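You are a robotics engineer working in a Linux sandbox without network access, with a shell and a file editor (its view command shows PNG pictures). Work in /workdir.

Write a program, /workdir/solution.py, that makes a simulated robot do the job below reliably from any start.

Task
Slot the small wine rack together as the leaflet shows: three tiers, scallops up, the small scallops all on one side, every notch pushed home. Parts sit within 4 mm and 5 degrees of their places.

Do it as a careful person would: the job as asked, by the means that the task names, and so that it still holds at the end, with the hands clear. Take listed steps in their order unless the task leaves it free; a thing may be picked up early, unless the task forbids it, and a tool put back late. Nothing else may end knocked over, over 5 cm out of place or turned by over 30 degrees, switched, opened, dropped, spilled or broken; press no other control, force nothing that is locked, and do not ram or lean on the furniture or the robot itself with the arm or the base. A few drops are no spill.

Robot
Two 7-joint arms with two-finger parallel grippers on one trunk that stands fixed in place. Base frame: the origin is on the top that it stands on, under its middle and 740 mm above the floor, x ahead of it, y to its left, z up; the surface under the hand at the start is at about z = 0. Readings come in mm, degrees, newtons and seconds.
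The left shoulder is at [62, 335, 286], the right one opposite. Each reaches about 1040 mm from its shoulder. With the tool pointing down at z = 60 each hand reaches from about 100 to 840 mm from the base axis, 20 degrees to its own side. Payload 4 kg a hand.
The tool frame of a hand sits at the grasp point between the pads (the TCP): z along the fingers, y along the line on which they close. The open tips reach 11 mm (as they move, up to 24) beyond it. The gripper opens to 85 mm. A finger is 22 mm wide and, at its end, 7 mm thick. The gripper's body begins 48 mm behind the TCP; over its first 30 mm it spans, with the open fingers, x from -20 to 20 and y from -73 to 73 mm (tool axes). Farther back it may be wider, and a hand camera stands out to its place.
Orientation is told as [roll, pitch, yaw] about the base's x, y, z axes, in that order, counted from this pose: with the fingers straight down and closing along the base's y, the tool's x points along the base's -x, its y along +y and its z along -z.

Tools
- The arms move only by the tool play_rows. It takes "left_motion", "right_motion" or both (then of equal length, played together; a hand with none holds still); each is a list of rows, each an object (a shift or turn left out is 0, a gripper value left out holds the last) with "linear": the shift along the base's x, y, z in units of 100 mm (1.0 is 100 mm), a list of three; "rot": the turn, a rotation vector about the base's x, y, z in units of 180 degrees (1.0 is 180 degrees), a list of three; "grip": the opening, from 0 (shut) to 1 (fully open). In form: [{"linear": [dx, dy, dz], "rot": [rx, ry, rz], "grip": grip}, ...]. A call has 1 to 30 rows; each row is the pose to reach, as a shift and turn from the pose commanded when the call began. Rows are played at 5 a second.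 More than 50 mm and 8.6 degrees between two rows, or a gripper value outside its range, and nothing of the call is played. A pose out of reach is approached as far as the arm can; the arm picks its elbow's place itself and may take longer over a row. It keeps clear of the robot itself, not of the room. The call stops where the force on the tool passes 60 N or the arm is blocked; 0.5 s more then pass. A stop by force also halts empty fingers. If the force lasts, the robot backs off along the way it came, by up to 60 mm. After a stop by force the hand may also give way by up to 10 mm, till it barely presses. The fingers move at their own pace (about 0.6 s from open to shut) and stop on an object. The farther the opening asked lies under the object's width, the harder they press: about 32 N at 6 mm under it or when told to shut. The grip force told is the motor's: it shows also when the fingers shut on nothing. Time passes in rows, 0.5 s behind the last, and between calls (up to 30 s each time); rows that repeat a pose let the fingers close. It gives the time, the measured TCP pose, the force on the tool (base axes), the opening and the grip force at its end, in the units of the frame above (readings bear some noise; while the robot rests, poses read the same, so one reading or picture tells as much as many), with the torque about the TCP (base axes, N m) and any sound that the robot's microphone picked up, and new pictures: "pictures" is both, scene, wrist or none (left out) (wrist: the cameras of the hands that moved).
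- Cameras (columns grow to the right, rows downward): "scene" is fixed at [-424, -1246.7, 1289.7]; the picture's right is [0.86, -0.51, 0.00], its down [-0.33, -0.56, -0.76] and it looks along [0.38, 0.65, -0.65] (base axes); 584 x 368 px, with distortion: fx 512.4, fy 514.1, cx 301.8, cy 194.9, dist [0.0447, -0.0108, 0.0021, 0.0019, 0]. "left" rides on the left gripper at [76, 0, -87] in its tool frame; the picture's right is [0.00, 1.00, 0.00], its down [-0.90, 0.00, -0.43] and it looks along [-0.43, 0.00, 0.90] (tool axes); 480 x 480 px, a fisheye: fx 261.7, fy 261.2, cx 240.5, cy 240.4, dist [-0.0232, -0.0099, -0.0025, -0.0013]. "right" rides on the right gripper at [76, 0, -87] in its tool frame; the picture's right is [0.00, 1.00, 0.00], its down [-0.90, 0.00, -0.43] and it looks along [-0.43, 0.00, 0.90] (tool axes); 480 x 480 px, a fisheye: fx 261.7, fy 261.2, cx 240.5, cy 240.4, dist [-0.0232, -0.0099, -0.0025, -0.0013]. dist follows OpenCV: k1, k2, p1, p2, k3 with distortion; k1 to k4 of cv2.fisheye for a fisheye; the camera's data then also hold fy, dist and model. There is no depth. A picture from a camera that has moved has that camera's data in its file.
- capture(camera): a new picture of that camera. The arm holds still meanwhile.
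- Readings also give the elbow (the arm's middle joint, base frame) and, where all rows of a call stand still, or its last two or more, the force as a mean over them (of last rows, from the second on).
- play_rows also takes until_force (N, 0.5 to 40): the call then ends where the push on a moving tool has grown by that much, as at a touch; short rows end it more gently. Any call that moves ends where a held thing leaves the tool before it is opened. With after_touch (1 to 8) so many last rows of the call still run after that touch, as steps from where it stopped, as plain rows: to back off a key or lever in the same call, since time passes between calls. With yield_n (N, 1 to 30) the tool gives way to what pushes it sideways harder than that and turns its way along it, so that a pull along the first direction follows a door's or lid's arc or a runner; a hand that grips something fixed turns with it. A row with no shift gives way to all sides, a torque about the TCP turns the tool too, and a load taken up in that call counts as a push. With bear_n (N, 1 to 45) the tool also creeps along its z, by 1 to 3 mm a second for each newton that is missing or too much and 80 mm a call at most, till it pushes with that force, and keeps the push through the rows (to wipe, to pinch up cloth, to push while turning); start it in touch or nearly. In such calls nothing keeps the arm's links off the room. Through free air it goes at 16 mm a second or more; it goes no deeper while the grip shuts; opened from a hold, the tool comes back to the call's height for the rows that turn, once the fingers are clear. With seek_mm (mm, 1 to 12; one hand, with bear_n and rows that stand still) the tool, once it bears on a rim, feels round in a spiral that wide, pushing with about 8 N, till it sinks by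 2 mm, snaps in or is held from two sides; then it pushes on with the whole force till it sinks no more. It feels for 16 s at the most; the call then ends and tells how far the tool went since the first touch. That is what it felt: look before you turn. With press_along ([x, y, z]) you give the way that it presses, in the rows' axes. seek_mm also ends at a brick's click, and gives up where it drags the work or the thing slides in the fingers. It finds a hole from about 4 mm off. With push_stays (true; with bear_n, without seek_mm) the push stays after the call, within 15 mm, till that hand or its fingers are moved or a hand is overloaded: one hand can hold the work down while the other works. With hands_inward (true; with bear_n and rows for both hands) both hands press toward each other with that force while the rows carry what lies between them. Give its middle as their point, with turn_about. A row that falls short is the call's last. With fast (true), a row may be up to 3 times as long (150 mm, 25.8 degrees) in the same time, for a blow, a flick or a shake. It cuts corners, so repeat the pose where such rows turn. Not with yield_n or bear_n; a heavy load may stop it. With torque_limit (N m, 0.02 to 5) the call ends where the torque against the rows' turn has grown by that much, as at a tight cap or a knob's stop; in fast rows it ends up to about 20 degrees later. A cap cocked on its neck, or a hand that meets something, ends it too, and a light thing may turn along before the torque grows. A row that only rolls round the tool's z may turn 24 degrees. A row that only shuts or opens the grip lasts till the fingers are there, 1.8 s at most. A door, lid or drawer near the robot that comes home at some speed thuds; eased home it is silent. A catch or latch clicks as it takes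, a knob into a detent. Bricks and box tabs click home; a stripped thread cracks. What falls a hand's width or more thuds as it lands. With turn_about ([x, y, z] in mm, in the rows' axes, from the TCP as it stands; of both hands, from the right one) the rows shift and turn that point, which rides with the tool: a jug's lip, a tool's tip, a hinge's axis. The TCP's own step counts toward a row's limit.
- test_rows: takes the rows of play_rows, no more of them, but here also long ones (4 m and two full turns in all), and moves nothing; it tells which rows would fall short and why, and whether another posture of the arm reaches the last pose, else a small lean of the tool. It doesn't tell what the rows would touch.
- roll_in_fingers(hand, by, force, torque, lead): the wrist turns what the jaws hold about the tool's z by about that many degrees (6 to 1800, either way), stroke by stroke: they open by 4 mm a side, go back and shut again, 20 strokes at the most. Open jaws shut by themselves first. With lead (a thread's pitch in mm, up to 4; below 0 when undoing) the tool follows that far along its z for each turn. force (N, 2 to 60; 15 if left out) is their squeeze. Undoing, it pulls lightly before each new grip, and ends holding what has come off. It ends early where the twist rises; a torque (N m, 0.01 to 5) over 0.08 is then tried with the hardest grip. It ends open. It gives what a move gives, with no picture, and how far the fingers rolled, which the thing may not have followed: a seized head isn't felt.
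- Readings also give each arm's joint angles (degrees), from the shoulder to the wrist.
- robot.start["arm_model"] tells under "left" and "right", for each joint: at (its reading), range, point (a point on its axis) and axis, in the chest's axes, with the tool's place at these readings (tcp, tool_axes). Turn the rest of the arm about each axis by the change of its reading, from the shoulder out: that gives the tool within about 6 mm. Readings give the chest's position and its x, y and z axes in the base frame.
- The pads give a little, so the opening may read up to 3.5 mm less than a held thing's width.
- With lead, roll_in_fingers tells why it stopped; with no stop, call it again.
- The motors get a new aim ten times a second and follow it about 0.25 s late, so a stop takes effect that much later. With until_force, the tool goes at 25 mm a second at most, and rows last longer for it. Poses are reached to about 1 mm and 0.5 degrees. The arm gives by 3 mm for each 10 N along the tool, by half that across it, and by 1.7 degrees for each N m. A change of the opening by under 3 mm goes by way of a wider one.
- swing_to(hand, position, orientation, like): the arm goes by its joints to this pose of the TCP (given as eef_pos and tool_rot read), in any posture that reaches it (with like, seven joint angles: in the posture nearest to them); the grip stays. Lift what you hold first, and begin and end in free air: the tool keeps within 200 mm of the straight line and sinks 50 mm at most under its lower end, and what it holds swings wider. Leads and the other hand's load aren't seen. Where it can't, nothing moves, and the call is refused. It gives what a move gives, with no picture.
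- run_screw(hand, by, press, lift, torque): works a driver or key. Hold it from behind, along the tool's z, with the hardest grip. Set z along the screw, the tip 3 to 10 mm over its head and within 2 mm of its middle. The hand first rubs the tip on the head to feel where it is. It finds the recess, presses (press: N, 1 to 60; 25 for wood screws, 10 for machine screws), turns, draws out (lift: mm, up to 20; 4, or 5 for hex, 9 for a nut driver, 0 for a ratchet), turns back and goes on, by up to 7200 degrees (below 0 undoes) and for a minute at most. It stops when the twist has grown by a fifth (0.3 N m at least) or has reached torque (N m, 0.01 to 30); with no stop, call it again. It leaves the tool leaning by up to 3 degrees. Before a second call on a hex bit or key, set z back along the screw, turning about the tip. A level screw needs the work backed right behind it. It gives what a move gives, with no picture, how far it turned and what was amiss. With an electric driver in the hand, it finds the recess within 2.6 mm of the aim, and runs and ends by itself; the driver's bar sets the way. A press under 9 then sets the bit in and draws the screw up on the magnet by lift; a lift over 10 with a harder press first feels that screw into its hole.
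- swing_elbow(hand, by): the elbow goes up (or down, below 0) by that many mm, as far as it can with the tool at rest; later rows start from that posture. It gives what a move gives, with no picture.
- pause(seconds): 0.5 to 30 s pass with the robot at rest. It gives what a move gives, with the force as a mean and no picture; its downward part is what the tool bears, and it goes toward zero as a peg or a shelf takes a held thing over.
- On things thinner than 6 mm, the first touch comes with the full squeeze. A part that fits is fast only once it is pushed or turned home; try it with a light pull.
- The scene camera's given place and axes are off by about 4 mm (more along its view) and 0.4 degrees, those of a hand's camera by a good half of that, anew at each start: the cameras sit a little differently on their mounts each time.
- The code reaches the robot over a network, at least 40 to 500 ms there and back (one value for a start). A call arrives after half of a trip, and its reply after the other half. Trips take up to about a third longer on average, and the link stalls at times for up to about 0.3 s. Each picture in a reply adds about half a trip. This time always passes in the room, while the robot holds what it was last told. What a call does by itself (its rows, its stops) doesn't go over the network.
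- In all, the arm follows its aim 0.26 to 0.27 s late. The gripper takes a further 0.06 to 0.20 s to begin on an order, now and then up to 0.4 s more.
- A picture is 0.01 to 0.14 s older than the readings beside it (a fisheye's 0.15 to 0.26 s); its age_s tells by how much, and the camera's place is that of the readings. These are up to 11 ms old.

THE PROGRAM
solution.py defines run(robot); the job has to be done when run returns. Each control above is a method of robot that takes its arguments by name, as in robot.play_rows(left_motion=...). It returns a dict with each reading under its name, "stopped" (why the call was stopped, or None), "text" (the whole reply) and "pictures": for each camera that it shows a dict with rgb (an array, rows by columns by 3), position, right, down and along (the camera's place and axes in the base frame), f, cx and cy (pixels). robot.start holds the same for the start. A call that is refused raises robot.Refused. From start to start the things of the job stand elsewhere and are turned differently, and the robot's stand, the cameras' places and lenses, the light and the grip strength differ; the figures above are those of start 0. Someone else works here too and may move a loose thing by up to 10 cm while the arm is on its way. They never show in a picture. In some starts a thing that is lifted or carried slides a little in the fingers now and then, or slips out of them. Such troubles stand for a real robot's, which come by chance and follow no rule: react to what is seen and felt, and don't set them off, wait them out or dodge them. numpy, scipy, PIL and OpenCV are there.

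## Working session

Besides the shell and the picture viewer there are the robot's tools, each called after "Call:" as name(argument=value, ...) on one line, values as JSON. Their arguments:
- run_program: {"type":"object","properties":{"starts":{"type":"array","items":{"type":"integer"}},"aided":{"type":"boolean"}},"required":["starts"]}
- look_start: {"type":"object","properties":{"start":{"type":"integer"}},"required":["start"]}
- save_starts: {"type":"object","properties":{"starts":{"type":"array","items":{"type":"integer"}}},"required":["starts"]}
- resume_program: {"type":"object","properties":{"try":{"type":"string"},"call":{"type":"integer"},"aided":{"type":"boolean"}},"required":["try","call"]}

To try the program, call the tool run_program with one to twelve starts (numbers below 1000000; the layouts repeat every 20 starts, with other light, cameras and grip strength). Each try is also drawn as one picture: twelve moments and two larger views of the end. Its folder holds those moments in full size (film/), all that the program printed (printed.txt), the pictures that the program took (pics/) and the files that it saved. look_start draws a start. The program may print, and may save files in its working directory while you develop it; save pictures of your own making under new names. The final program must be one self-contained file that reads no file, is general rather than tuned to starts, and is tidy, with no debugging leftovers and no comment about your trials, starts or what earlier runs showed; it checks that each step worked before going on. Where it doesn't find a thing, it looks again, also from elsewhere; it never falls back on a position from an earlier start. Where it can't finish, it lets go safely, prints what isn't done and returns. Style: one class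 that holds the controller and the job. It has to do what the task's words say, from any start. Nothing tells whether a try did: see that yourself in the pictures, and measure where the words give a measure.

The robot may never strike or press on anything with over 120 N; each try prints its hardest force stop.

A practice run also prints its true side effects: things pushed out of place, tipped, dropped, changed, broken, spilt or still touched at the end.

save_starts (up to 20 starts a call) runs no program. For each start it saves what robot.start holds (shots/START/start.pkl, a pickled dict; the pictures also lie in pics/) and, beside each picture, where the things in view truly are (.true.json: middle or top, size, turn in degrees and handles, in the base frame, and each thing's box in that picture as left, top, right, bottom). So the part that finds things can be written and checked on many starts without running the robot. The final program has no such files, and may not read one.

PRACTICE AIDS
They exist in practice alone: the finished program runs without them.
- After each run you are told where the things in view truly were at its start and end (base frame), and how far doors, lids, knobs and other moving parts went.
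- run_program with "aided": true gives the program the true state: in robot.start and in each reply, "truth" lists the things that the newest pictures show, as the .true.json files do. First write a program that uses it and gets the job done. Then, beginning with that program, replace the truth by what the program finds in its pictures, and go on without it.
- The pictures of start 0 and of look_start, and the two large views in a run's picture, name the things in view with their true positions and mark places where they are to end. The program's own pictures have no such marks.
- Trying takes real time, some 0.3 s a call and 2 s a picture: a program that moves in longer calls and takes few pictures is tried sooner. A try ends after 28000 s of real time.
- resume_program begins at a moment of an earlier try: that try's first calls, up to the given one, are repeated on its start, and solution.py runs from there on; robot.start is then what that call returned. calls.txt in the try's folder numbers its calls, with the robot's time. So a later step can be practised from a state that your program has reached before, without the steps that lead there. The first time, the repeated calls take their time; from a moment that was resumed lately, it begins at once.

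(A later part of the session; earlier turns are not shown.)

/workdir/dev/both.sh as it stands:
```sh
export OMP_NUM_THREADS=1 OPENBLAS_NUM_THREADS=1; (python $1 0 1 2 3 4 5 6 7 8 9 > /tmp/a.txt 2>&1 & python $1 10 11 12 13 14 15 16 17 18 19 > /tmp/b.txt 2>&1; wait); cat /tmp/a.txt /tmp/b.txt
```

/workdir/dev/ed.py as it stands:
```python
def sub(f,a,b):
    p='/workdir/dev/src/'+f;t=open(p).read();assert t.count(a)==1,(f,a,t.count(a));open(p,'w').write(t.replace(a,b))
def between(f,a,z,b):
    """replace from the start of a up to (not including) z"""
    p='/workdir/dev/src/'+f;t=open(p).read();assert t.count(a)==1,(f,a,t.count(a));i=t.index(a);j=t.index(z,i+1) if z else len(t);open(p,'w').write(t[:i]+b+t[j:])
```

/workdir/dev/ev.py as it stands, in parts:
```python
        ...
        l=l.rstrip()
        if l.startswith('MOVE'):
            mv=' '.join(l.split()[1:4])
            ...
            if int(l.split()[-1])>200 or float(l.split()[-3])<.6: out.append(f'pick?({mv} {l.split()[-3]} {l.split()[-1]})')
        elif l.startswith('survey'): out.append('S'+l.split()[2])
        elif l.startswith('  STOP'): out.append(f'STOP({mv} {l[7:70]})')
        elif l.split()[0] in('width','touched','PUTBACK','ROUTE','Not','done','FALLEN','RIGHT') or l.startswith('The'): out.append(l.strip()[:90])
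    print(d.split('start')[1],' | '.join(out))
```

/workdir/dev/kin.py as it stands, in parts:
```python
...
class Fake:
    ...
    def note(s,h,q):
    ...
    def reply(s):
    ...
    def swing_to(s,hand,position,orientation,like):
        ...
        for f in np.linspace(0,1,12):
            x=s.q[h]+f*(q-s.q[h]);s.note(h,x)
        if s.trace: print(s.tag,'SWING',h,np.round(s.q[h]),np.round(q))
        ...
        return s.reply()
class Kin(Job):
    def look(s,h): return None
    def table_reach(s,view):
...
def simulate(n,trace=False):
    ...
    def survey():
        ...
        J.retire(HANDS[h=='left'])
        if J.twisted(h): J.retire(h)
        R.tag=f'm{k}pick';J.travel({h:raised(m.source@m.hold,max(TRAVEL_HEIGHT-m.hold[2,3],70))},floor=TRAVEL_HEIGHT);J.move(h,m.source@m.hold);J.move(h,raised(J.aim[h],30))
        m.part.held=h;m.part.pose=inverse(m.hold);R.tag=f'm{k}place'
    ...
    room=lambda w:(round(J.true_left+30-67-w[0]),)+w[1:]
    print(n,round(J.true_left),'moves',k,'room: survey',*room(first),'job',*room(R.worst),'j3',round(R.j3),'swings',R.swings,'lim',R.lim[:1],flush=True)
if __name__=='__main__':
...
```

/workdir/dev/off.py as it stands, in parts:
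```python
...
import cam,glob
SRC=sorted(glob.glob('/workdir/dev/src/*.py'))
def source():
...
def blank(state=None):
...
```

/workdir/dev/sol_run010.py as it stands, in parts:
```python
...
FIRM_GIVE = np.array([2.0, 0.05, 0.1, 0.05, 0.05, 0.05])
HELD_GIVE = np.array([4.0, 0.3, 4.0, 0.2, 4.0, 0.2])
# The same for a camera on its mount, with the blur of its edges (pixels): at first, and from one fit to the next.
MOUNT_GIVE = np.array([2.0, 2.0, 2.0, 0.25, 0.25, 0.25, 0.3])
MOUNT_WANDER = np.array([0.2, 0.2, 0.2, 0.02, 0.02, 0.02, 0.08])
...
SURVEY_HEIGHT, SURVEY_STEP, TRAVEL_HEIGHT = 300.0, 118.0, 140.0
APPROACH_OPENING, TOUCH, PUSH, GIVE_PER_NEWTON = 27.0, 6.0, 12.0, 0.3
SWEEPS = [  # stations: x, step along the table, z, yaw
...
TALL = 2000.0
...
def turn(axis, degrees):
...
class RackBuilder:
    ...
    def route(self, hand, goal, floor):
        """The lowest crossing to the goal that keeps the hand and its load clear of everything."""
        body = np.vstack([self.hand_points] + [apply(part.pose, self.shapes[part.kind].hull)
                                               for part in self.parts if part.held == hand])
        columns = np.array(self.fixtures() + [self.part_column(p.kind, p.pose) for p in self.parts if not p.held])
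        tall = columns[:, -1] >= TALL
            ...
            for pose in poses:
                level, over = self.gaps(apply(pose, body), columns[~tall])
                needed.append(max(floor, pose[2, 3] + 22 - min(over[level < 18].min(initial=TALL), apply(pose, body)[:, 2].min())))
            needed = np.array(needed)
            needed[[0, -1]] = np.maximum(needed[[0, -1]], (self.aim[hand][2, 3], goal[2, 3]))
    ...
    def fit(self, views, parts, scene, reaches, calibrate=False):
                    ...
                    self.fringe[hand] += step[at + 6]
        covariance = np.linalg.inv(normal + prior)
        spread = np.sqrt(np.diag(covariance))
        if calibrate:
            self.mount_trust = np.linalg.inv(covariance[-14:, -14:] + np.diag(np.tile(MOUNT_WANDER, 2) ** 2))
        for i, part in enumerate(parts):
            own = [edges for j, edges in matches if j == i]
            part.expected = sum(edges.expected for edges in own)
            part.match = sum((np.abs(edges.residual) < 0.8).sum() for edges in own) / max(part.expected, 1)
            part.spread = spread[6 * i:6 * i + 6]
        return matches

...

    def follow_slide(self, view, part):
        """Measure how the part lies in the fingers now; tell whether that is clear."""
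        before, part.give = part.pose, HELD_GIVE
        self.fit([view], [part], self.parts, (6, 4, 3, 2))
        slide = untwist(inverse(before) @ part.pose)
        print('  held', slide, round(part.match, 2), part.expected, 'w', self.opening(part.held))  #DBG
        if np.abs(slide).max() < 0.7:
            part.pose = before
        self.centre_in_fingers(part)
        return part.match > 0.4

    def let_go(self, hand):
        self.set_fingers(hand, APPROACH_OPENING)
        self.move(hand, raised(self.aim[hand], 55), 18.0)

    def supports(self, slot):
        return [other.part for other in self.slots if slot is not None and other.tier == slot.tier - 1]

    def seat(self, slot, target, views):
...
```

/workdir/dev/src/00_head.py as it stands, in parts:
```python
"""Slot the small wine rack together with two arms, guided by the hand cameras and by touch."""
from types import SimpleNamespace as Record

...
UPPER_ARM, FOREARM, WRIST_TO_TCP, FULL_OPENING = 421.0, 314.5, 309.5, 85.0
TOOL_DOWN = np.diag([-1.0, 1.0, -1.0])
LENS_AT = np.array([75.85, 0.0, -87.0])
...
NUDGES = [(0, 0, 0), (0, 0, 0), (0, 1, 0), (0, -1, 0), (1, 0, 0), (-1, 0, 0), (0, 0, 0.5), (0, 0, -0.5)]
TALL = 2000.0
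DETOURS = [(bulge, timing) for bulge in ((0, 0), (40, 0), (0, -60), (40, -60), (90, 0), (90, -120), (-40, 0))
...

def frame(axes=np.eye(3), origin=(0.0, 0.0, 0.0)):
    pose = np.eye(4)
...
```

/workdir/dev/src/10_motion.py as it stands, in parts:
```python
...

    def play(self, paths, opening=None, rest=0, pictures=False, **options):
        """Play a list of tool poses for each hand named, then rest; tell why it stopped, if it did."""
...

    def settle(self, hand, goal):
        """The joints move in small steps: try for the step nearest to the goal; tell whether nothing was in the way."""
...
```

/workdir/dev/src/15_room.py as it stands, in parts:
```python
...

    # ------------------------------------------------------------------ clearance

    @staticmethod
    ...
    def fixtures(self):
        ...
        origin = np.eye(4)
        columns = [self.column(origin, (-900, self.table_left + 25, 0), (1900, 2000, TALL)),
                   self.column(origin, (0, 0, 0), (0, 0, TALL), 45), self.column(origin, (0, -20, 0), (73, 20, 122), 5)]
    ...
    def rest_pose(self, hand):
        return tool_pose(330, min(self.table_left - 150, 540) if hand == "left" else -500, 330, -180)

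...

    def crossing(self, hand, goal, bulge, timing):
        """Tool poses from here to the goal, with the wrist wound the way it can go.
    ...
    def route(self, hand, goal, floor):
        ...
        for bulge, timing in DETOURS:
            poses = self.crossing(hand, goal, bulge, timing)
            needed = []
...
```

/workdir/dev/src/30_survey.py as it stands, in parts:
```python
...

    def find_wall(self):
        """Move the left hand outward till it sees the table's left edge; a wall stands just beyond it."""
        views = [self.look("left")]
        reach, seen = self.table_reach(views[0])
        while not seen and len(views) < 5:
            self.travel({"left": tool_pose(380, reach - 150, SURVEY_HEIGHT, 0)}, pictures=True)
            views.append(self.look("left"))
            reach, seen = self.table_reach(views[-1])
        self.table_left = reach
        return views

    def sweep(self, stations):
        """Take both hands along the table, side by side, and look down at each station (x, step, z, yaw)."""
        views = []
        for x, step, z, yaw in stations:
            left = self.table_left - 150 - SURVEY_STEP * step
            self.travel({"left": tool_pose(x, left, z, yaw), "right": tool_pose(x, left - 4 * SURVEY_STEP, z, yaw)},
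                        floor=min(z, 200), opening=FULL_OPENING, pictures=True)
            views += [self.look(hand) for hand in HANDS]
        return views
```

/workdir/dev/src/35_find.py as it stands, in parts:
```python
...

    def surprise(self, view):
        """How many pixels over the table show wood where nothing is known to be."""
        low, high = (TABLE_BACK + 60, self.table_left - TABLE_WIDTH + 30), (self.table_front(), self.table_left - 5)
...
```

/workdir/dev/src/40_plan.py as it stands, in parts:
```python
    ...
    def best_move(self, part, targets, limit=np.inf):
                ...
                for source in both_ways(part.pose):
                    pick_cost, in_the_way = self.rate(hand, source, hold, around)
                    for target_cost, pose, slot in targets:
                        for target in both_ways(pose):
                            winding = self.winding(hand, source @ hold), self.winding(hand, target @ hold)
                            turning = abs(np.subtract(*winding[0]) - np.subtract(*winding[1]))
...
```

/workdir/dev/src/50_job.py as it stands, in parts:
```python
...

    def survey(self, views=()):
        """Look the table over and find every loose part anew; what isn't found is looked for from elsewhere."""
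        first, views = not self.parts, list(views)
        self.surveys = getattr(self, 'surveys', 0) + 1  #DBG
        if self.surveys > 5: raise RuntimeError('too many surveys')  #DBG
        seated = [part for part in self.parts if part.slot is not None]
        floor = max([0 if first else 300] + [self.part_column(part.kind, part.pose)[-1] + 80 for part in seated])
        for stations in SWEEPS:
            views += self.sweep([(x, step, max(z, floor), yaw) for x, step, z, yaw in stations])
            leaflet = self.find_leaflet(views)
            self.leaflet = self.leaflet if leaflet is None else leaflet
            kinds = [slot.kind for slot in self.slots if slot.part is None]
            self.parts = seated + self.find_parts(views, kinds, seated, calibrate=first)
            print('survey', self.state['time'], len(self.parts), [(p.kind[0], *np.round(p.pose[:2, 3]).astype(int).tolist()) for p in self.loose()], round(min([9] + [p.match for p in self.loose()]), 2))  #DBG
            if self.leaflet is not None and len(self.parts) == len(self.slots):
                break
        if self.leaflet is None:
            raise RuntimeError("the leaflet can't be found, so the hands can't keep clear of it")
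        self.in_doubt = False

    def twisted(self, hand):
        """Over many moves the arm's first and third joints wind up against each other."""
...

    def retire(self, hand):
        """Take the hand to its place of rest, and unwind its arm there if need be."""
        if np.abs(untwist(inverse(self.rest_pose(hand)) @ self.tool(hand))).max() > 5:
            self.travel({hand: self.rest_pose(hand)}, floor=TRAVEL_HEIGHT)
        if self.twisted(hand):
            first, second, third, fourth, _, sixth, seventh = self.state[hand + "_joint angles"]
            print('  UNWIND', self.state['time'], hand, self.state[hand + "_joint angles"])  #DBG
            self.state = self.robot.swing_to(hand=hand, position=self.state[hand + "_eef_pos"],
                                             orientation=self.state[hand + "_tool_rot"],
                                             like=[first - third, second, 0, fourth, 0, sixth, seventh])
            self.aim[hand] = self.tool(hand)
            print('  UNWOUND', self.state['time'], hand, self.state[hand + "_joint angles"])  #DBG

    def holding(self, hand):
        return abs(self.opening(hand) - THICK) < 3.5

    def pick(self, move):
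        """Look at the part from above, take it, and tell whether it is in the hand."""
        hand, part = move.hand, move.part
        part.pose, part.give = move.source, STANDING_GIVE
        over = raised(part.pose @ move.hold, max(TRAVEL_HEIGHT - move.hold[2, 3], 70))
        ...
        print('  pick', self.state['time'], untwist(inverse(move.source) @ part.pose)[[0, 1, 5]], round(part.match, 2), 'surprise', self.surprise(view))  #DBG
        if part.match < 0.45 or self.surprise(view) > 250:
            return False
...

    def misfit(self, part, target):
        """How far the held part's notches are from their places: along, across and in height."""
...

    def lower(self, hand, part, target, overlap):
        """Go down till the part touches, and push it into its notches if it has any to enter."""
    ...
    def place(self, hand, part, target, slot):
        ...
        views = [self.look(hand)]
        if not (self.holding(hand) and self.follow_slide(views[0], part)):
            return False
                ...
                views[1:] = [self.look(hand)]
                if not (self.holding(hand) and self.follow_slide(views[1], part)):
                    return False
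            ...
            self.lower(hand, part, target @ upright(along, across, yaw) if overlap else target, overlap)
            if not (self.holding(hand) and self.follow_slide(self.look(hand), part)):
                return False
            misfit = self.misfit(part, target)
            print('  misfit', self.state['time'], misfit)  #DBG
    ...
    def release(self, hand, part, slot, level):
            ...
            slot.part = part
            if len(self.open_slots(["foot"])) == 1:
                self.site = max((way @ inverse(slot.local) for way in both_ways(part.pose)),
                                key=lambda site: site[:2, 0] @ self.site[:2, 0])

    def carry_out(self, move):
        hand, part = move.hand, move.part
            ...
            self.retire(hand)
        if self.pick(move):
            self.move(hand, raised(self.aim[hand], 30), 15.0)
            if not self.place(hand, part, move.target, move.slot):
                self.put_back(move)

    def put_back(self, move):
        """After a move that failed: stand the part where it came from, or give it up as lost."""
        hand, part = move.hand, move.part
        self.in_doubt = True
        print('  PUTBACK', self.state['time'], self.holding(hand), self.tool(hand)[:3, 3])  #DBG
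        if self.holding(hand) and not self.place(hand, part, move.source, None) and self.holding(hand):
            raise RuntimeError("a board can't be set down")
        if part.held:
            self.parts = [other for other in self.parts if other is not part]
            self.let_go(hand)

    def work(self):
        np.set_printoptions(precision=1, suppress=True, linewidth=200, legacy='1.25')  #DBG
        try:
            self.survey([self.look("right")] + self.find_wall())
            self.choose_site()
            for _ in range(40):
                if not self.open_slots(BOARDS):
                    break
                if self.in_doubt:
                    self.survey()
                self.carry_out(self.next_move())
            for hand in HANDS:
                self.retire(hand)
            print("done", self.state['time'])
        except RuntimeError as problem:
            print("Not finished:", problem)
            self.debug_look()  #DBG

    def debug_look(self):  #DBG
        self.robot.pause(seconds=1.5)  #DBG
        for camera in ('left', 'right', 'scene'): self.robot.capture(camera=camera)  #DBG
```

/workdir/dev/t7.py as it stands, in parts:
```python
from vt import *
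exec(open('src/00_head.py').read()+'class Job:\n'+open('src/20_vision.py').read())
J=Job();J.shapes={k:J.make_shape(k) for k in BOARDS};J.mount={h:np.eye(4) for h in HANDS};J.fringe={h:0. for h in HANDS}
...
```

```bash
cd /workdir/dev; python - <<'E'
from ed import *
sub('00_head.py','TOOL_DOWN = np.diag','ELBOW_RADIUS, WALL_GAP = 67.0, 30.0\nTOOL_DOWN = np.diag')
sub('15_room.py','''    # ------------------------------------------------------------------ clearance
''','''    def linkage(self, hand, angles):
        """At these joint angles: the tool's pose, the elbow's place, and how each joint moves the tool."""
        model = self.robot.start["arm_model"][hand]
        chain, points, axes = frame(origin=self.robot.start["chest position"]), [], []
        for point, axis, change in zip(np.array(model["point"]), np.array(model["axis"]), angles - model["at"]):
            points.append(apply(chain, point))
            axes.append(chain[:3, :3] @ axis)
            spin = cv2.Rodrigues(axis * np.radians(change))[0]
            chain = chain @ frame(spin, point - spin @ point)
        tool = chain @ frame(np.transpose(model["tool_axes"]), model["tcp"])
        slopes = np.c_[np.radians(np.cross(axes, tool[:3, 3] - points)) @ tool[:3, :3], axes @ tool[:3, :3]]
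        return tool, points[3], slopes.T

    def toward(self, hand, angles, pose, free=1.0):
        """The joints after the least change that takes the tool to a nearby pose: the way the arm itself moves."""
        tool, _, slopes = self.linkage(hand, angles)
        return angles + np.linalg.pinv(slopes * free, 1e-4) @ untwist(inverse(tool) @ pose)

    def posture(self, hand, pose, third):
        """The joint angles for a pose of the tool pointing down, with the elbow up and the third joint as given."""
        bearing, winding = self.winding(hand, pose)
        side = 1 if hand == "left" else -1
        angles = np.array([-side * bearing, 15, 0, 90, 0, 75, side * (winding - 180)])
        for angle in np.r_[0, 0, 0, np.linspace(0, third, 5), third]:
            angles[2] = angle
            angles = self.toward(hand, angles, pose, np.arange(7) != 2)
        return angles

    def cramp(self, hand, angles, stops):
        """How badly the arm would fare from these angles on through these poses: under 1 is at ease.

        Its first and third joints wind up against each other, which swings the elbow out, maybe to the wall."""
        worst = 0.0
        for stop in stops:
            start = self.linkage(hand, angles)[0]
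            for pose in self.crossing(hand, start, angles[6], stop)[::2] + [stop]:
                angles = self.toward(hand, angles, pose)
                room = self.table_left + WALL_GAP - ELBOW_RADIUS - self.linkage(hand, angles)[1][1]
                worst = max(worst, abs(angles[2]) / 60, (abs(angles[6]) - 130) / 35, (100 - room) / 60)
        return worst

    # ------------------------------------------------------------------ clearance
''')
between('15_room.py','    def crossing(','        yaws = ','''    def crossing(self, hand, start, last_joint, goal, bulge=(0, 0), timing=0.0):
        """Tool poses from the start to the goal, with the wrist wound the way it can go.

        The line bulges by so many mm along x and y; timing shifts the turn toward its start or its end."""
        (bearing, winding), (end_bearing, end_winding) = self.winding(hand, start), self.winding(hand, goal)
        wound = 180 + last_joint * (1 if hand == "left" else -1)
''')
sub('15_room.py','self.crossing(hand, goal, bulge, timing)','self.crossing(hand, self.aim[hand], self.joints(hand)[6], goal, bulge, timing)')
sub('15_room.py','tool_pose(330, min(self.table_left - 150, 540) if','tool_pose(430, min(self.table_left - 150, 540) if')
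sub('15_room.py','self.table_left + 25, 0)','self.table_left + WALL_GAP - 5, 0)')
sub('10_motion.py','    def play(self','''    def joints(self, hand):
        return np.array(self.state[hand + "_joint angles"], float)

    def play(self''')
between('50_job.py','    def twisted(','    def holding','')
sub('10_motion.py','    def settle(','''    def retire(self, hand):
        if np.abs(untwist(inverse(self.rest_pose(hand)) @ self.tool(hand))).max() > 5:
            self.travel({hand: self.rest_pose(hand)}, floor=TRAVEL_HEIGHT)

    def ready_arm(self, hand, stops):
        """If the arm wouldn't be at ease on its way through these poses, change its posture first, at rest."""
        stops = stops + [self.rest_pose(hand)]
        if self.cramp(hand, self.joints(hand), stops) < 1:
            return
        self.retire(hand)
        postures = [self.joints(hand)] + [self.posture(hand, self.tool(hand), third) for third in (0, 15, -15, 30, -30, 45)]
        best = np.argmin([self.cramp(hand, angles, stops) + 0.03 * i for i, angles in enumerate(postures)])
        debug('  UNWIND', self.state['time'], hand, self.joints(hand), postures[best], round(self.cramp(hand, postures[best], stops), 2))  #DBG
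        if best:
            self.state = self.robot.swing_to(hand=hand, position=self.state[hand + "_eef_pos"],
                                             orientation=self.state[hand + "_tool_rot"], like=postures[best].tolist())
            self.aim[hand] = self.tool(hand)
            debug('  UNWOUND', self.state['time'], hand, self.joints(hand), self.state['stopped'])  #DBG

    def settle(''')
between('30_survey.py','    def find_wall(',None,'''    def find_wall(self):
        """Move the left hand outward till it sees the table's left edge; a wall stands just beyond it."""
        views = [self.look(hand) for hand in HANDS]
        self.table_left, seen = self.table_reach(views[0])
        for hand in HANDS:
            self.state = self.robot.swing_elbow(hand=hand, by=300)
        for _ in range(4):
            self.travel({hand: self.rest_pose(hand) for hand in HANDS}, floor=200, pictures=True)
            views += [self.look(hand) for hand in HANDS]
            if not seen:
                self.table_left, seen = self.table_reach(views[-2])
            if seen:
                break
        return views

    def sweep(self, stations):
        """Take both hands along the table, side by side, and look down at each station (x, step, z, yaw)."""
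        goals = [{hand: tool_pose(x, self.table_left - 150 - SURVEY_STEP * (step + 4 * i), z, yaw)
                  for i, hand in enumerate(HANDS)} for x, step, z, yaw in stations]
        for hand in HANDS:
            self.retire(hand)
        for hand in HANDS:
            self.ready_arm(hand, [goal[hand] for goal in goals])
        views = []
        for goal in goals:
            self.travel(goal, floor=min(goal["left"][2, 3], 200), opening=FULL_OPENING, pictures=True)
            views += [self.look(hand) for hand in HANDS]
        return views
''')
sub('50_job.py','''        if self.twisted(hand):
            self.retire(hand)
''','''        self.ready_arm(hand, [raised(pose @ move.hold, lift) for pose in (move.source, move.target) for lift in (75, 0, 75)])
''')
sub('50_job.py','self.survey([self.look("right")] + self.find_wall())','self.survey(self.find_wall())')
import re,glob
for f in glob.glob('src/*.py'):
    t=open(f).read();t2=''.join(l.replace('print(','debug(') if '#DBG' in l else l for l in t.splitlines(True))
    if t2!=t: open(f,'w').write(t2)
sub('00_head.py','def frame(axes','''def debug(*a): print(*a, file=open('debug.txt', 'a'))  #DBG
def frame(axes''')
t=open('kin.py').read()
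t=t.replace("        if J.twisted(h): J.retire(h)\n","        J.ready_arm(h,[raised(pose @ m.hold, lift) for pose in (m.source, m.target) for lift in (75, 0, 75)])\n")
t=t.replace("class Kin(Job):","""    def swing_elbow(s,hand,by):
        h=hand;q=s.q[h]
        for _ in range(60):
            _,_,J,p=fkj(s.m[h],q);n=np.linalg.svd(J)[2][-1]*5
            c=[step(s.m[h],q+k*n,*s.cmd[h],n=2) for k in(1,-1)];z=[fkj(s.m[h],x)[3][3,2] for x in c]
            if max(z)-p[3,2]<1.7: break
            q=c[int(np.argmax(z))];s.note(h,q)
        if s.trace: print('ELBOW',h,np.round(s.q[h]),np.round(q))
        s.q[h]=q;return s.reply()
import off
off.debug=lambda *a:None
class Kin(Job):""")
t=t.replace("            x=s.q[h]+f*(q-s.q[h]);s.note(h,x)","            x=s.q[h]+f*(q-s.q[h]);s.note(h,x);s.dev=max(s.dev,np.linalg.norm(fkj(s.m[h],x)[0]-s.cmd[h][0]))").replace("'swings',R.swings,","'swings',R.swings,'dev',round(R.dev),")
open('kin.py','w').write(t)
E
python -c "
import cam;s=cam.start(0);print([k for k in s if 'chest' in k])"
time bash both.sh kin.py
```

```text
['chest position', 'chest axes']
0 541 moves 12 room: survey 128 sweep [ 22. -15.  10.] job 57 m12pick [-28.  34. -10.] j3 59 swings 1 dev 0 lim []
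1 689 moves 12 room: survey 252 sweep [-34.  16.  -7.] job 157 m12pick [-38.  39.   5.] j3 50 swings 3 dev 9 lim []
2 545 moves 12 room: survey 116 sweep [ 28. -17.  22.] job 105 m8pick [-16.  36.  -4.] j3 43 swings 0 dev 0 lim []
3 700 moves 12 room: survey 236 sweep [-47.  18. -24.] job 167 m12pick [-39.  38.   7.] j3 56 swings 3 dev 12 lim []
4 694 moves 13 room: survey 284 sweep [-19.  16.  15.] job 141 m1place [-33.  52. -33.] j3 68 swings 4 dev 8 lim []
5 690 moves 13 room: survey 223 sweep [-49.  18. -27.] job 180 m13pick [-38.  32.  10.] j3 51 swings 3 dev 6 lim []
6 446 moves 12 room: survey 50 sweep [ 15. -12.  -7.] job 55 m1 [-15.  10. -24.] j3 52 swings 2 dev 3 lim []
7 491 moves 13 room: survey 54 sweep [ 31. -18.  24.] job 106 m1 [-11.   9. -11.] j3 53 swings 1 dev 1 lim []
8 540 moves 12 room: survey 122 sweep [ 25. -15.  12.] job 82 m12pick [-24.  31.   3.] j3 81 swings 0 dev 0 lim []
9 590 moves 12 room: survey 74 wall [-42.  31. -73.] job 108 m12pick [-29.  33.   8.] j3 73 swings 4 dev 20 lim []
10 486 moves 12 room: survey 72 sweep [ 22. -16.  14.] job 44 m12pick [-19.  32.  -2.] j3 59 swings 2 dev 3 lim []
11 590 moves 13 room: survey 160 sweep [ 28. -17.  24.] job 97 m9pick [-30.  35.  -1.] j3 68 swings 1 dev 0 lim []
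12 596 moves 14 room: survey 154 sweep [ 32. -19.  35.] job 102 m10pick [-33.  33.   3.] j3 75 swings 0 dev 0 lim []
13 696 moves 13 room: survey 228 wall [-42.  20. -16.] job 199 m13pick [-27.  41.  27.] j3 49 swings 4 dev 8 lim []
14 799 moves 13 room: survey 354 wall [-33.  19.  -5.] job 217 m1place [-40.  51. -29.] j3 56 swings 2 dev 11 lim []
15 595 moves 12 room: survey 164 sweep [ 28. -18.  25.] job 137 m8pick [-22.  34.  11.] j3 52 swings 1 dev 4 lim []
16 798 moves 13 room: survey 363 wall [-33.  16.  -4.] job 203 m13pick [-52.  43.   5.] j3 59 swings 4 dev 10 lim []
17 593 moves 14 room: survey 54 wall [122. -31.  75.] job 142 m1 [-50.  15. -42.] j3 138 swings 3 dev 71 lim []
18 451 moves 12 room: survey 57 sweep [ 14. -12.  -6.] job 43 m2 [-26.  12. -37.] j3 60 swings 3 dev 13 lim []
19 692 moves 12 room: survey 248 sweep [-38.  16. -11.] job 138 m8pick [-58.  31.   5.] j3 54 swings 3 dev 10 lim []
real	1m12.337s
user	2m11.584s
sys	0m0.821s
```

```bash
cd /workdir/dev; python - <<'E'
from ed import *
sub('00_head.py','HELD_GIVE = np.array([4.0, 0.3, 4.0, 0.2, 4.0, 0.2])\n','HELD_GIVE = np.array([4.0, 0.3, 4.0, 0.2, 4.0, 0.2])\nPERCHED_GIVE = np.array([4.0, 4.0, 4.0, 2.0, 2.0, 2.0])\n')
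sub('00_head.py','APPROACH_OPENING, TOUCH','HEADROOM, SLIDE_ROOM = 24.0, 24.0\nAPPROACH_OPENING, TOUCH')
between('15_room.py','        """The lowest crossing to the goal','        columns = np.array(self.fixtures() + [self.part_column(p.kind','''        """The lowest crossing to the goal that keeps the hand clear of everything, and its load even if it slides."""
        body = np.vstack([self.hand_points] + [apply(part.pose, self.shapes[part.kind].hull)
                                               for part in self.parts if part.held == hand])
        sag = SLIDE_ROOM * (np.arange(len(body)) >= len(self.hand_points))
''')
sub('15_room.py','''                level, over = self.gaps(apply(pose, body), columns[~tall])
                needed.append(max(floor, pose[2, 3] + 22 - min(over[level < 18].min(initial=TALL), apply(pose, body)[:, 2].min())))
''','''                points = apply(pose, body)
                level, over = self.gaps(points, columns[~tall])
                room = (over - sag)[level < 18].min(initial=points[:, 2].min())
                needed.append(max(floor, pose[2, 3] + HEADROOM - room))
''')
sub('20_vision.py','''        covariance = np.linalg.inv(normal + prior)
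        spread = np.sqrt(np.diag(covariance))
        if calibrate:
            self.mount_trust = np.linalg.inv(covariance[-14:, -14:] + np.diag(np.tile(MOUNT_WANDER, 2) ** 2))
''','''        if calibrate:
            covariance = np.linalg.inv(normal + prior)[-14:, -14:]
            self.mount_trust = np.linalg.inv(covariance + np.diag(np.tile(MOUNT_WANDER, 2) ** 2))
''')
between('20_vision.py','            part.spread = ',None,'''
    def search(self, views, part, scene, lifts, pitches):
        """Fit the part from each of these heights and slopes, counted from its pose, and keep the best fit."""
        top = frame(origin=(0, 0, self.shapes[part.kind].height))
        fits, pivot = [], part.pose @ top
        for lift, pitch, _ in corners(lifts, pitches, (0,)):
            part.pose = pivot @ frame(turn("y", pitch), (0, 0, lift)) @ inverse(top)
            self.fit(views, [part], scene, (6, 4, 3, 2))
            fits.append((part.match, part.pose))
        part.match, part.pose = max(fits, key=lambda fit: fit[0])
''')
between('50_job.py','    def follow_slide(','    def let_go','''    def follow_slide(self, view, part):
        """Measure how the part lies in the fingers now; tell whether it is still there and that is clear."""
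        if not self.holding(part.held):
            return False
        before, part.give = part.pose, HELD_GIVE
        self.fit([view], [part], self.parts, (6, 4, 3, 2))
        if part.match < 0.6 or np.abs(untwist(inverse(before) @ part.pose)).max() > 3:
            debug('  first try', untwist(inverse(before) @ part.pose), round(part.match, 2))  #DBG
            part.pose = before
            self.search([view], part, self.parts, np.arange(-28, 9, 4), np.arange(-16, 17, 4))
        slide = untwist(inverse(before) @ part.pose)
        debug('  held', slide, round(part.match, 2), part.expected, 'w', self.opening(part.held))  #DBG
        if np.abs(slide).max() < 0.7 or part.match < 0.4:
            part.pose = before
        self.centre_in_fingers(part)
        return part.match >= 0.4

''')
E
cat > t21.py <<'E'
from off import *
import off,time
off.debug=print
np.set_printoptions(precision=1,suppress=True,linewidth=200)
from replay import Replay,End
import replay
# replay with the old program up to each follow_slide, then try the new search on hard cases
for run in ['010_start29','010_start36']:
    ns,B=replay.builder('/workdir/runs/'+run,'/workdir/dev/sol_run010.py');ns['print']=lambda *a:None
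    old=B.follow_slide
    def fs(view,part):
        before=part.pose;r=old(view,part);after,m=part.pose,part.match
        if m<.62 or np.abs(untwist(inverse(before)@after)).max()>3:
            J=blank(B.state);J.mount,J.fringe,J.mount_trust,J.parts=dict(B.mount),dict(B.fringe),B.mount_trust,B.parts
            part.pose=before;t=time.time();print(run,B.state['time'],part.kind,'old',untwist(inverse(before)@after),round(m,2));J.follow_slide(view,part);print('   t',round(time.time()-t,1))
            part.pose,part.match=after,m
        return r
    B.follow_slide=fs;B.debug_look=lambda:None
    try: B.work()
    except End: pass
E
OMP_NUM_THREADS=1 python t21.py
```

```text
010_start29 219.5 side old [-0.2  0.  -1.9  0.   1.7  0. ] 0.16
  first try [-0.2  0.2 -1.9 -0.2  1.7  0.1] 0.16
  held [ -1.    0.  -25.5  -0.   -0.6  -0.3] 0.84 51 w 18.2
   t 1.7
010_start36 95.3 side old [-0.8  0.   1.   0.   0.5 -0. ] 0.57
  first try [-0.8 -0.2  1.   0.2  0.5  0.1] 0.57
  held [ 2.7 -0.1 -2.2  0.1 -1.7 -0. ] 0.71 47 w 17.9
   t 1.5
010_start36 164.4 neck old [  0.5  -0.  -14.3   0.   -6.3   0. ] 0.36
  first try [  0.5   0.3 -14.3  -0.1  -6.3  -0. ] 0.36
  held [ -0.8  -0.  -22.6   0.1   0.3  -0.4] 0.88 66 w 17.9
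   t 1.4
010_start36 166.5 neck old [-2.  -0.  -7.9  0.   6.2 -0. ] 0.8
  first try [-2.   0.1 -7.9  0.1  6.2 -0.4] 0.8
  held [-2.   0.1 -7.9  0.1  6.2 -0.4] 0.8 86 w 17.9
   t 1.7
010_start36 172.2 neck old [ 1.4 -0.  -0.3  0.  -0.3  0. ] 0.58
  first try [ 1.4 -0.  -0.3  0.  -0.3 -0.2] 0.58
  held [-0.5 -0.2 -1.5  0.   1.3 -0.4] 0.71 76 w 17.9
   t 1.5
010_start36 250.6 side old [-0.5  0.  -4.6  0.   0.3  0. ] 0.64
  first try [-0.5  0.  -4.6 -0.   0.3 -0.1] 0.64
  held [-3.6 -0.  -2.  -0.   2.4 -0. ] 0.71 49 w 17.9
   t 1.2
010_start36 451.4 bottle old [ 0.9  0.  -4.3  0.   0.6  0. ] 0.68
  first try [ 0.9  0.  -4.3  0.   0.6 -0. ] 0.68
  held [-0.8  0.  -5.1  0.   0.7 -0. ] 0.82 63 w 17.9
   t 1.6
```

```bash
cd /workdir/dev; python - <<'E'
from ed import *
between('20_vision.py','    def search(',None,'''    def search(self, views, part, scene, lifts, pitches):
        """Fit the part from each of these heights and slopes, counted from its pose; keep the best and plainest fit."""
        top = frame(origin=(0, 0, self.shapes[part.kind].height))
        fits, pivot = [], part.pose @ top
        for lift, pitch, _ in corners(lifts, pitches, (0,)):
            part.pose = pivot @ frame(turn("y", pitch), (0, 0, lift)) @ inverse(top)
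            self.fit(views, [part], scene, (6, 4, 3, 2))
            shift = np.abs(untwist(inverse(pivot) @ part.pose @ top))
            fits.append((part.match - 0.05 * min(shift[0] + shift[4], 4), part.match, part.pose))
        _, part.match, part.pose = max(fits, key=lambda fit: fit[0])
''')
sub('50_job.py','''        if part.match < 0.6 or np.abs(untwist(inverse(before) @ part.pose)).max() > 3:''','''        if part.match < 0.55 or np.abs(untwist(inverse(before) @ part.pose)).max() > 6:''')

# ---- the rack in a survey
between('35_find.py','    def surprise(','    def surprise(' if False else '        """How many pixels','''    def follow_rack(self, views):
        """Find the rack by its feet and lowest rails after it has been pushed about, and refit its boards."""
        seated = [slot.part for slot in self.slots if slot.part]
        bars = [(inverse(self.site) @ part.pose, *self.bar_pattern(self.shapes[part.kind].length, THICK))
                for part in seated[:4]]
        points = np.vstack([apply(pose, np.c_[points, 0 * weights])[:, :2] for pose, points, weights in bars])
        pattern = points, np.concatenate([weights for *_, weights in bars]) / len(bars)
        (score, site), = self.scan([self.solid_layer(views, 22)], [pattern], yaw_of(self.site) + np.arange(-60, 61, 1.5), 1)
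        debug('  RACK moved', round(score, 2), untwist(inverse(self.site) @ site))  #DBG
        for part in seated:
            part.pose, part.give = site @ inverse(self.site) @ part.pose, STANDING_GIVE
        self.site = site
        self.fit(views, seated, seated, (5, 4, 3, 2))

    def board_at(self, views, slot):
        """The board that stands in this slot, or perches on the rims of its notches, if there is one."""
        part = self.new_part(slot.kind, slot.part.pose if slot.part else self.site @ slot.local)
        scene = [other.part for other in self.slots if other.part and other is not slot] + [part]
        part.give = PERCHED_GIVE
        self.fit(views, [part], scene, (4, 3, 2))
        if slot.tier and part.match < 0.55:
            self.search(views, part, scene, (0, 5, 11, 16, 22), (-4, 0, 4))
        debug('  slot', slot.tier, bool(slot.part), untwist(inverse(self.site @ slot.local) @ part.pose), round(part.match, 2), round(self.support(views, part), 2))  #DBG
        return part if part.match > 0.4 and self.support(views, part) > 0.93 else None

    def review_tier(self, views, tier):
        """Find out which boards of a tier are home; return these and any that only perch on the rack."""
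        found = []
        for slot in self.slots[2 * tier:2 * tier + 2]:
            part = self.board_at(views, slot) if tier or slot.part else None
            slot.part = None
            if part:
                found.append(part)
                along, across, height = self.misfit(part.kind, part.pose, self.site @ slot.local)
                if height < 4.5 and max(along, across) < (6 if tier else 2):
                    part.pose = upright(*part.pose[:2, 3], yaw_of(part.pose), LEVELS[tier])
                    slot.part, part.slot = part, slot
        return found

    def find_rack(self, views):
        """The boards that are in or on the rack now."""
        seated = [slot.part for slot in self.slots if slot.part]
        if len(seated) > 2 and min(self.support(views, part) for part in seated[:4]) < 0.93:
            self.follow_rack(views)
        tier = max(len(seated) - 1, 0) // 2
        found = [slot.part for slot in self.slots[:2 * tier]] + self.review_tier(views, tier)
        if len(seated) and all(slot.part for slot in self.slots[:2 * tier + 2]):
            found += self.review_tier(views, tier + 1)
        return found

    def surprise(self, view):
''')
between('50_job.py','    def survey(','    def holding','''    def survey(self, views=()):
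        """Look the table over and find every part anew; what isn't found is looked for from elsewhere."""
        first, views = self.leaflet is None, list(views)
        floor = max([0 if first else 300] + [self.part_column(part.kind, part.pose)[-1] + 80 for part in self.parts])
        for stations in SWEEPS:
            views += self.sweep([(x, step, max(z, floor), yaw) for x, step, z, yaw in stations])
            leaflet = self.find_leaflet(views)
            self.leaflet = self.leaflet if leaflet is None else leaflet
            rack, kinds = self.find_rack(views), list(STOCK)
            for part in rack:
                kinds.remove(part.kind)
            self.parts = rack + self.find_parts(views, kinds, rack, calibrate=first)
            debug('survey', self.state['time'], len(self.parts), [(p.kind[0], *np.round(p.pose[:2, 3]).astype(int).tolist()) for p in self.loose()], round(min([9] + [p.match for p in self.loose()]), 2))  #DBG
            if self.leaflet is not None and len(self.parts) == len(STOCK):
                break
        if self.leaflet is None:
            raise RuntimeError("the leaflet can't be found, so the hands can't keep clear of it")
        self.in_doubt, self.just_surveyed = False, True

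''')
sub('05_init.py','self.in_doubt = False','self.in_doubt = self.just_surveyed = False')
sub('50_job.py','if part.match < 0.45 or self.surprise(view) > 250:','if part.match < 0.45 or (self.surprise(view) > 400 and not self.just_surveyed):')
between('50_job.py','    def misfit(','    def lower','''    def misfit(self, kind, pose, target):
        """How far a board's notches are from their places: along, across and in height."""
        reach = self.shapes[kind].length / 2 - NOTCH_INSET
        ends = corners((-reach, reach), (0,), (0,))
        return np.abs(apply(inverse(target) @ pose, ends) - ends).max(axis=0)

''')
sub('50_job.py','misfit = self.misfit(part, target)','misfit = self.misfit(part.kind, self.tool(hand) @ part.pose, target)')
sub('50_job.py','if not (self.holding(hand) and self.follow_slide(views[0], part)):','if not self.follow_slide(views[0], part):')
sub('50_job.py','if not (self.holding(hand) and self.follow_slide(views[1], part)):','if not self.follow_slide(views[1], part):')
sub('50_job.py','if not (self.holding(hand) and self.follow_slide(self.look(hand), part)):','if not self.follow_slide(self.look(hand), part):')
between('50_job.py','            if len(self.open_slots(["foot"])) == 1:\n                self.site','    def carry_out','''            self.follow_site()

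    def follow_site(self):
        """The rack stands where its first foot came to stand, and then where its topmost whole tier is."""
        filled = [slot for slot in self.slots if slot.part]
        pair = filled[:len(filled) // 2 * 2][-2:] or filled
        yaw = yaw_of(self.site)
        yaw += np.mean([wrap(yaw_of(slot.part.pose) - yaw_of(slot.local) - yaw, 180) for slot in pair])
        middle = np.mean([slot.part.pose[:3, 3] - turn("z", yaw) @ slot.local[:3, 3] for slot in pair], axis=0)
        self.site = upright(*middle[:2], yaw)

''')
between('50_job.py','        if self.pick(move):',None,'''        if self.pick(move):
            self.move(hand, raised(self.aim[hand], 30), 15.0)
            if not self.place(hand, part, move.target, move.slot):
                self.put_back(move)
        self.just_surveyed = False

    def put_back(self, move):
        """After a move that failed: stand the part where it came from, or give it up as lost."""
        hand, part = move.hand, move.part
        self.in_doubt = True
        debug('  PUTBACK', self.state['time'], self.holding(hand), self.tool(hand)[:3, 3])  #DBG
        if self.holding(hand):
            goal = move.source @ inverse(part.pose)
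            if self.travel({hand: raised(goal, 45)}):
                self.move(hand, raised(goal, -15), 6.0, until_force=TOUCH)
        if self.holding(hand):
            part.held, part.pose = None, self.tool(hand) @ part.pose
        else:
            self.parts = [other for other in self.parts if other is not part]
        self.let_go(hand)

    def last_look(self):
        """Tell whether the top rails are home, seen from both sides with the hands off."""
        views, top = [], LEVELS[-1] + BOARDS["neck"][1]
        poses = [self.site @ tool_pose(0, 0, top + 90, yaw) for yaw in range(0, 360, 45)]
        hand = min(HANDS, key=lambda hand: sum(min(self.strain(hand, pose), 9) for pose in poses))
        poses = sorted(poses, key=lambda pose: self.strain(hand, pose))[:2]
        self.retire(HANDS[hand == "left"])
        self.ready_arm(hand, poses)
        for pose in poses:
            self.travel({hand: pose}, opening=FULL_OPENING, pictures=True)
            views.append(self.look(hand))
        return all(self.board_at(views, slot) for slot in self.slots[-2:])

    def build(self):
        self.survey(self.find_wall())
        self.choose_site()
        surveys = 0
        for _ in range(MOST_MOVES):
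            if self.in_doubt:
                surveys += 1
                if surveys > MOST_SURVEYS:
                    break
                self.survey()
            if not self.open_slots(BOARDS):
                return
            self.carry_out(self.next_move())
        raise RuntimeError("too many moves went wrong")

    def work(self):
        np.set_printoptions(precision=1, suppress=True, linewidth=200, legacy='1.25')  #DBG
        try:
            self.build()
        except (RuntimeError, self.robot.Refused) as problem:
            debug('Not finished', problem)  #DBG
            print("Stopped:", problem)
        for hand in HANDS:
            self.retire(hand)
        missing = [f"{slot.kind} board of layer {slot.tier + 1}" for slot in self.slots if not slot.part]
        print("Not in place: " + ", ".join(missing) if missing else "The rack is complete.")
        debug('done', self.state['time'], len(missing))  #DBG
''')
sub('00_head.py','TALL = 2000.0','MOST_MOVES, MOST_SURVEYS, TALL = 60, 14, 2000.0')
E
sed -n '/def find_rack/,/def surprise/p' src/35_find.py
```

```text
    def find_rack(self, views):
        """The boards that are in or on the rack now."""
        seated = [slot.part for slot in self.slots if slot.part]
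        if len(seated) > 2 and min(self.support(views, part) for part in seated[:4]) < 0.93:
            self.follow_rack(views)
        tier = max(len(seated) - 1, 0) // 2
        found = [slot.part for slot in self.slots[:2 * tier]] + self.review_tier(views, tier)
        if len(seated) and all(slot.part for slot in self.slots[:2 * tier + 2]):
            found += self.review_tier(views, tier + 1)
        return found

    def surprise(self, view):
```

```bash
cd /workdir/dev; python - <<'E'
from ed import *
between('50_job.py','        if self.pick(move):',None,'''        if self.pick(move):
            self.move(hand, raised(self.aim[hand], 30), 15.0)
            if self.place(hand, part, move.target, move.slot):
                self.just_surveyed = False
                return
            self.in_doubt = True
            debug('  PUTBACK', self.state['time'], self.holding(hand), self.tool(hand)[:3, 3])  #DBG
            if self.holding(hand):
                self.travel({hand: raised(move.source @ inverse(part.pose), 45)})
            self.put_down(part)
        self.failed_grips.append((hand, move.source @ move.hold))

    def put_down(self, part):
        """Stand a held part on what is under it, and let go; if it has left the fingers, its place isn't known."""
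        hand = part.held
        if self.holding(hand):
            height = (self.tool(hand) @ part.pose)[2, 3]
            self.move(hand, raised(self.aim[hand], -height - 15), 6.0, until_force=TOUCH)
        if self.holding(hand):
            part.held, part.pose = None, self.tool(hand) @ part.pose
        else:
            self.parts = [other for other in self.parts if other is not part]
        self.let_go(hand)

    def build(self):
        """Move by move; the table is surveyed again after any mishap, and once more to check the finished rack."""
        self.survey(self.find_wall())
        self.choose_site()
        while len(self.failed_grips) < MOST_FAILURES and self.moves < MOST_MOVES:
            self.moves += 1
            self.carry_out(self.next_move())
            if self.in_doubt or not self.open_slots(BOARDS):
                self.survey()
                if not self.open_slots(BOARDS):
                    return
        raise RuntimeError("too many moves went wrong")

    def work(self):
        np.set_printoptions(precision=1, suppress=True, linewidth=200, legacy='1.25')  #DBG
        try:
            self.build()
        except (RuntimeError, self.robot.Refused) as problem:
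            debug('Not finished', problem)  #DBG
            print("Stopped:", problem)
        for part in [part for part in self.parts if part.held]:
            self.put_down(part)
        for hand in HANDS:
            self.retire(hand)
        missing = [f"{slot.kind} board of layer {slot.tier + 1}" for slot in self.slots if not slot.part]
        print("Not in place: " + ", ".join(missing) if missing else "The rack is complete.")
        debug('done', self.state['time'], len(missing))  #DBG
''')
sub('50_job.py','''        while len(self.failed_grips) < MOST_FAILURES and self.moves < MOST_MOVES:
            self.moves += 1
            self.carry_out''','''        for _ in range(MOST_MOVES):
            self.carry_out''')
sub('00_head.py','MOST_MOVES, MOST_SURVEYS, TALL = 60, 14, 2000.0','MOST_MOVES, TALL = 32, 2000.0')
sub('05_init.py','self.in_doubt = self.just_surveyed = False','self.in_doubt, self.just_surveyed, self.failed_grips = False, False, []')
sub('40_plan.py','''                    pick_cost, in_the_way = self.rate(hand, source, hold, around)
''','''                    pick_cost, in_the_way = self.rate(hand, source, hold, around)
                    pick_cost += 3 * sum(used == hand and np.abs(untwist(inverse(grip) @ source @ hold)).max() < 4
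                                         for used, grip in self.failed_grips)
''')
between('10_motion.py','        if best:\n','    def settle','''        if best:
            with suppress(self.robot.Refused):
                self.state = self.robot.swing_to(hand=hand, position=self.state[hand + "_eef_pos"],
                                                 orientation=self.state[hand + "_tool_rot"], like=postures[best].tolist())
            self.aim[hand] = self.tool(hand)
            debug('  UNWOUND', self.state['time'], hand, self.joints(hand), self.state['stopped'])  #DBG

''')
sub('00_head.py','from types import','from contextlib import suppress\nfrom types import')
t=open('ev.py').read()
t=t.replace("('width','touched',","('RACK','ASTRAY','width','touched',").replace("elif l.startswith('survey')","elif l.startswith('  UNWOUND'): out.append('u')\n        elif l.startswith('survey')")
t=t.replace("        if l.startswith('MOVE'):","        if l.startswith('  ASTRAY') and np.abs(np.array(l[l.index('[')+1:l.index(']')].split(),float)).max()<7: continue\n        if l.startswith('MOVE'):")
open('ev.py','w').write(t)
E
time bash both.sh kin.py; python build.py; grep -n "ROUTE" src/*.py
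```

```text
0 541 moves 12 room: survey 128 sweep [ 22. -15.  10.] job 52 m12pick [-29.  34. -12.] j3 59 swings 1 dev 0 lim []
1 689 moves 12 room: survey 252 sweep [-34.  16.  -7.] job 216 m12pick [-21.  41.  29.] j3 50 swings 2 dev 8 lim []
2 545 moves 12 room: survey 116 sweep [ 28. -17.  22.] job 86 m8pick [-21.  36. -10.] j3 43 swings 0 dev 0 lim []
3 700 moves 12 room: survey 236 sweep [-47.  18. -24.] job 130 m12pick [-50.  38.  -9.] j3 56 swings 3 dev 10 lim []
4 694 moves 13 room: survey 284 sweep [-19.  16.  15.] job 134 m13pick [-51.  35.   0.] j3 68 swings 2 dev 3 lim []
5 690 moves 13 room: survey 223 sweep [-49.  18. -27.] job 170 m13pick [-42.  32.   5.] j3 51 swings 3 dev 6 lim []
6 446 moves 12 room: survey 50 sweep [ 15. -12.  -7.] job 55 m1 [-15.  10. -24.] j3 52 swings 2 dev 3 lim []
7 491 moves 13 room: survey 54 sweep [ 31. -18.  24.] job 106 m13pick [-3. 30. 19.] j3 53 swings 1 dev 1 lim []
8 540 moves 12 room: survey 122 sweep [ 25. -15.  12.] job 63 m12pick [-29.  31.  -4.] j3 81 swings 0 dev 0 lim []
9 590 moves 12 room: survey 74 wall [-42.  31. -73.] job 102 m12pick [-31.  33.   5.] j3 73 swings 4 dev 20 lim []
10 486 moves 12 room: survey 72 sweep [ 22. -16.  14.] job 78 m12pick [-9. 32. 10.] j3 62 swings 3 dev 3 lim []
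11 590 moves 13 room: survey 160 sweep [ 28. -17.  24.] job 89 m9pick [-32.  36.  -5.] j3 68 swings 1 dev 0 lim []
12 596 moves 14 room: survey 154 sweep [ 32. -19.  35.] job 110 m10pick [-30.  33.   6.] j3 75 swings 0 dev 0 lim []
13 696 moves 13 room: survey 228 wall [-42.  20. -16.] job 190 m13pick [-29.  40.  23.] j3 49 swings 4 dev 8 lim []
14 799 moves 13 room: survey 354 wall [-33.  19.  -5.] job 217 m1place [-40.  51. -29.] j3 56 swings 2 dev 18 lim []
15 595 moves 12 room: survey 164 sweep [ 28. -18.  25.] job 135 m8pick [-22.  34.  10.] j3 52 swings 1 dev 4 lim []
16 798 moves 13 room: survey 363 wall [-33.  16.  -4.] job 222 m9pick [-54.  37. -17.] j3 59 swings 3 dev 19 lim []
17 593 moves 14 room: survey 54 wall [122. -31.  75.] job 142 m1 [-50.  15. -42.] j3 138 swings 3 dev 71 lim []
18 451 moves 12 room: survey 57 sweep [ 14. -12.  -6.] job 43 m2 [-26.  12. -37.] j3 60 swings 4 dev 9 lim []
19 692 moves 12 room: survey 248 sweep [-38.  16. -11.] job 138 m8pick [-58.  31.   5.] j3 54 swings 4 dev 10 lim []
1427 lines
src/15_room.py:194:        if best[0] > 0: debug('  ROUTE fault', self.route_fault)  #DBG
real	1m11.049s
user	2m6.449s
sys	0m0.744s
```

```bash
cd /workdir/dev; sed -i "s/^off.debug=lambda \*a:None/off.debug=lambda *a:print(*a) if 'ROUTE' in a[0] else None/" kin.py; bash both.sh kin.py | grep -A1 ROUTE | cut -c1-90
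```

```text
(no output)
```

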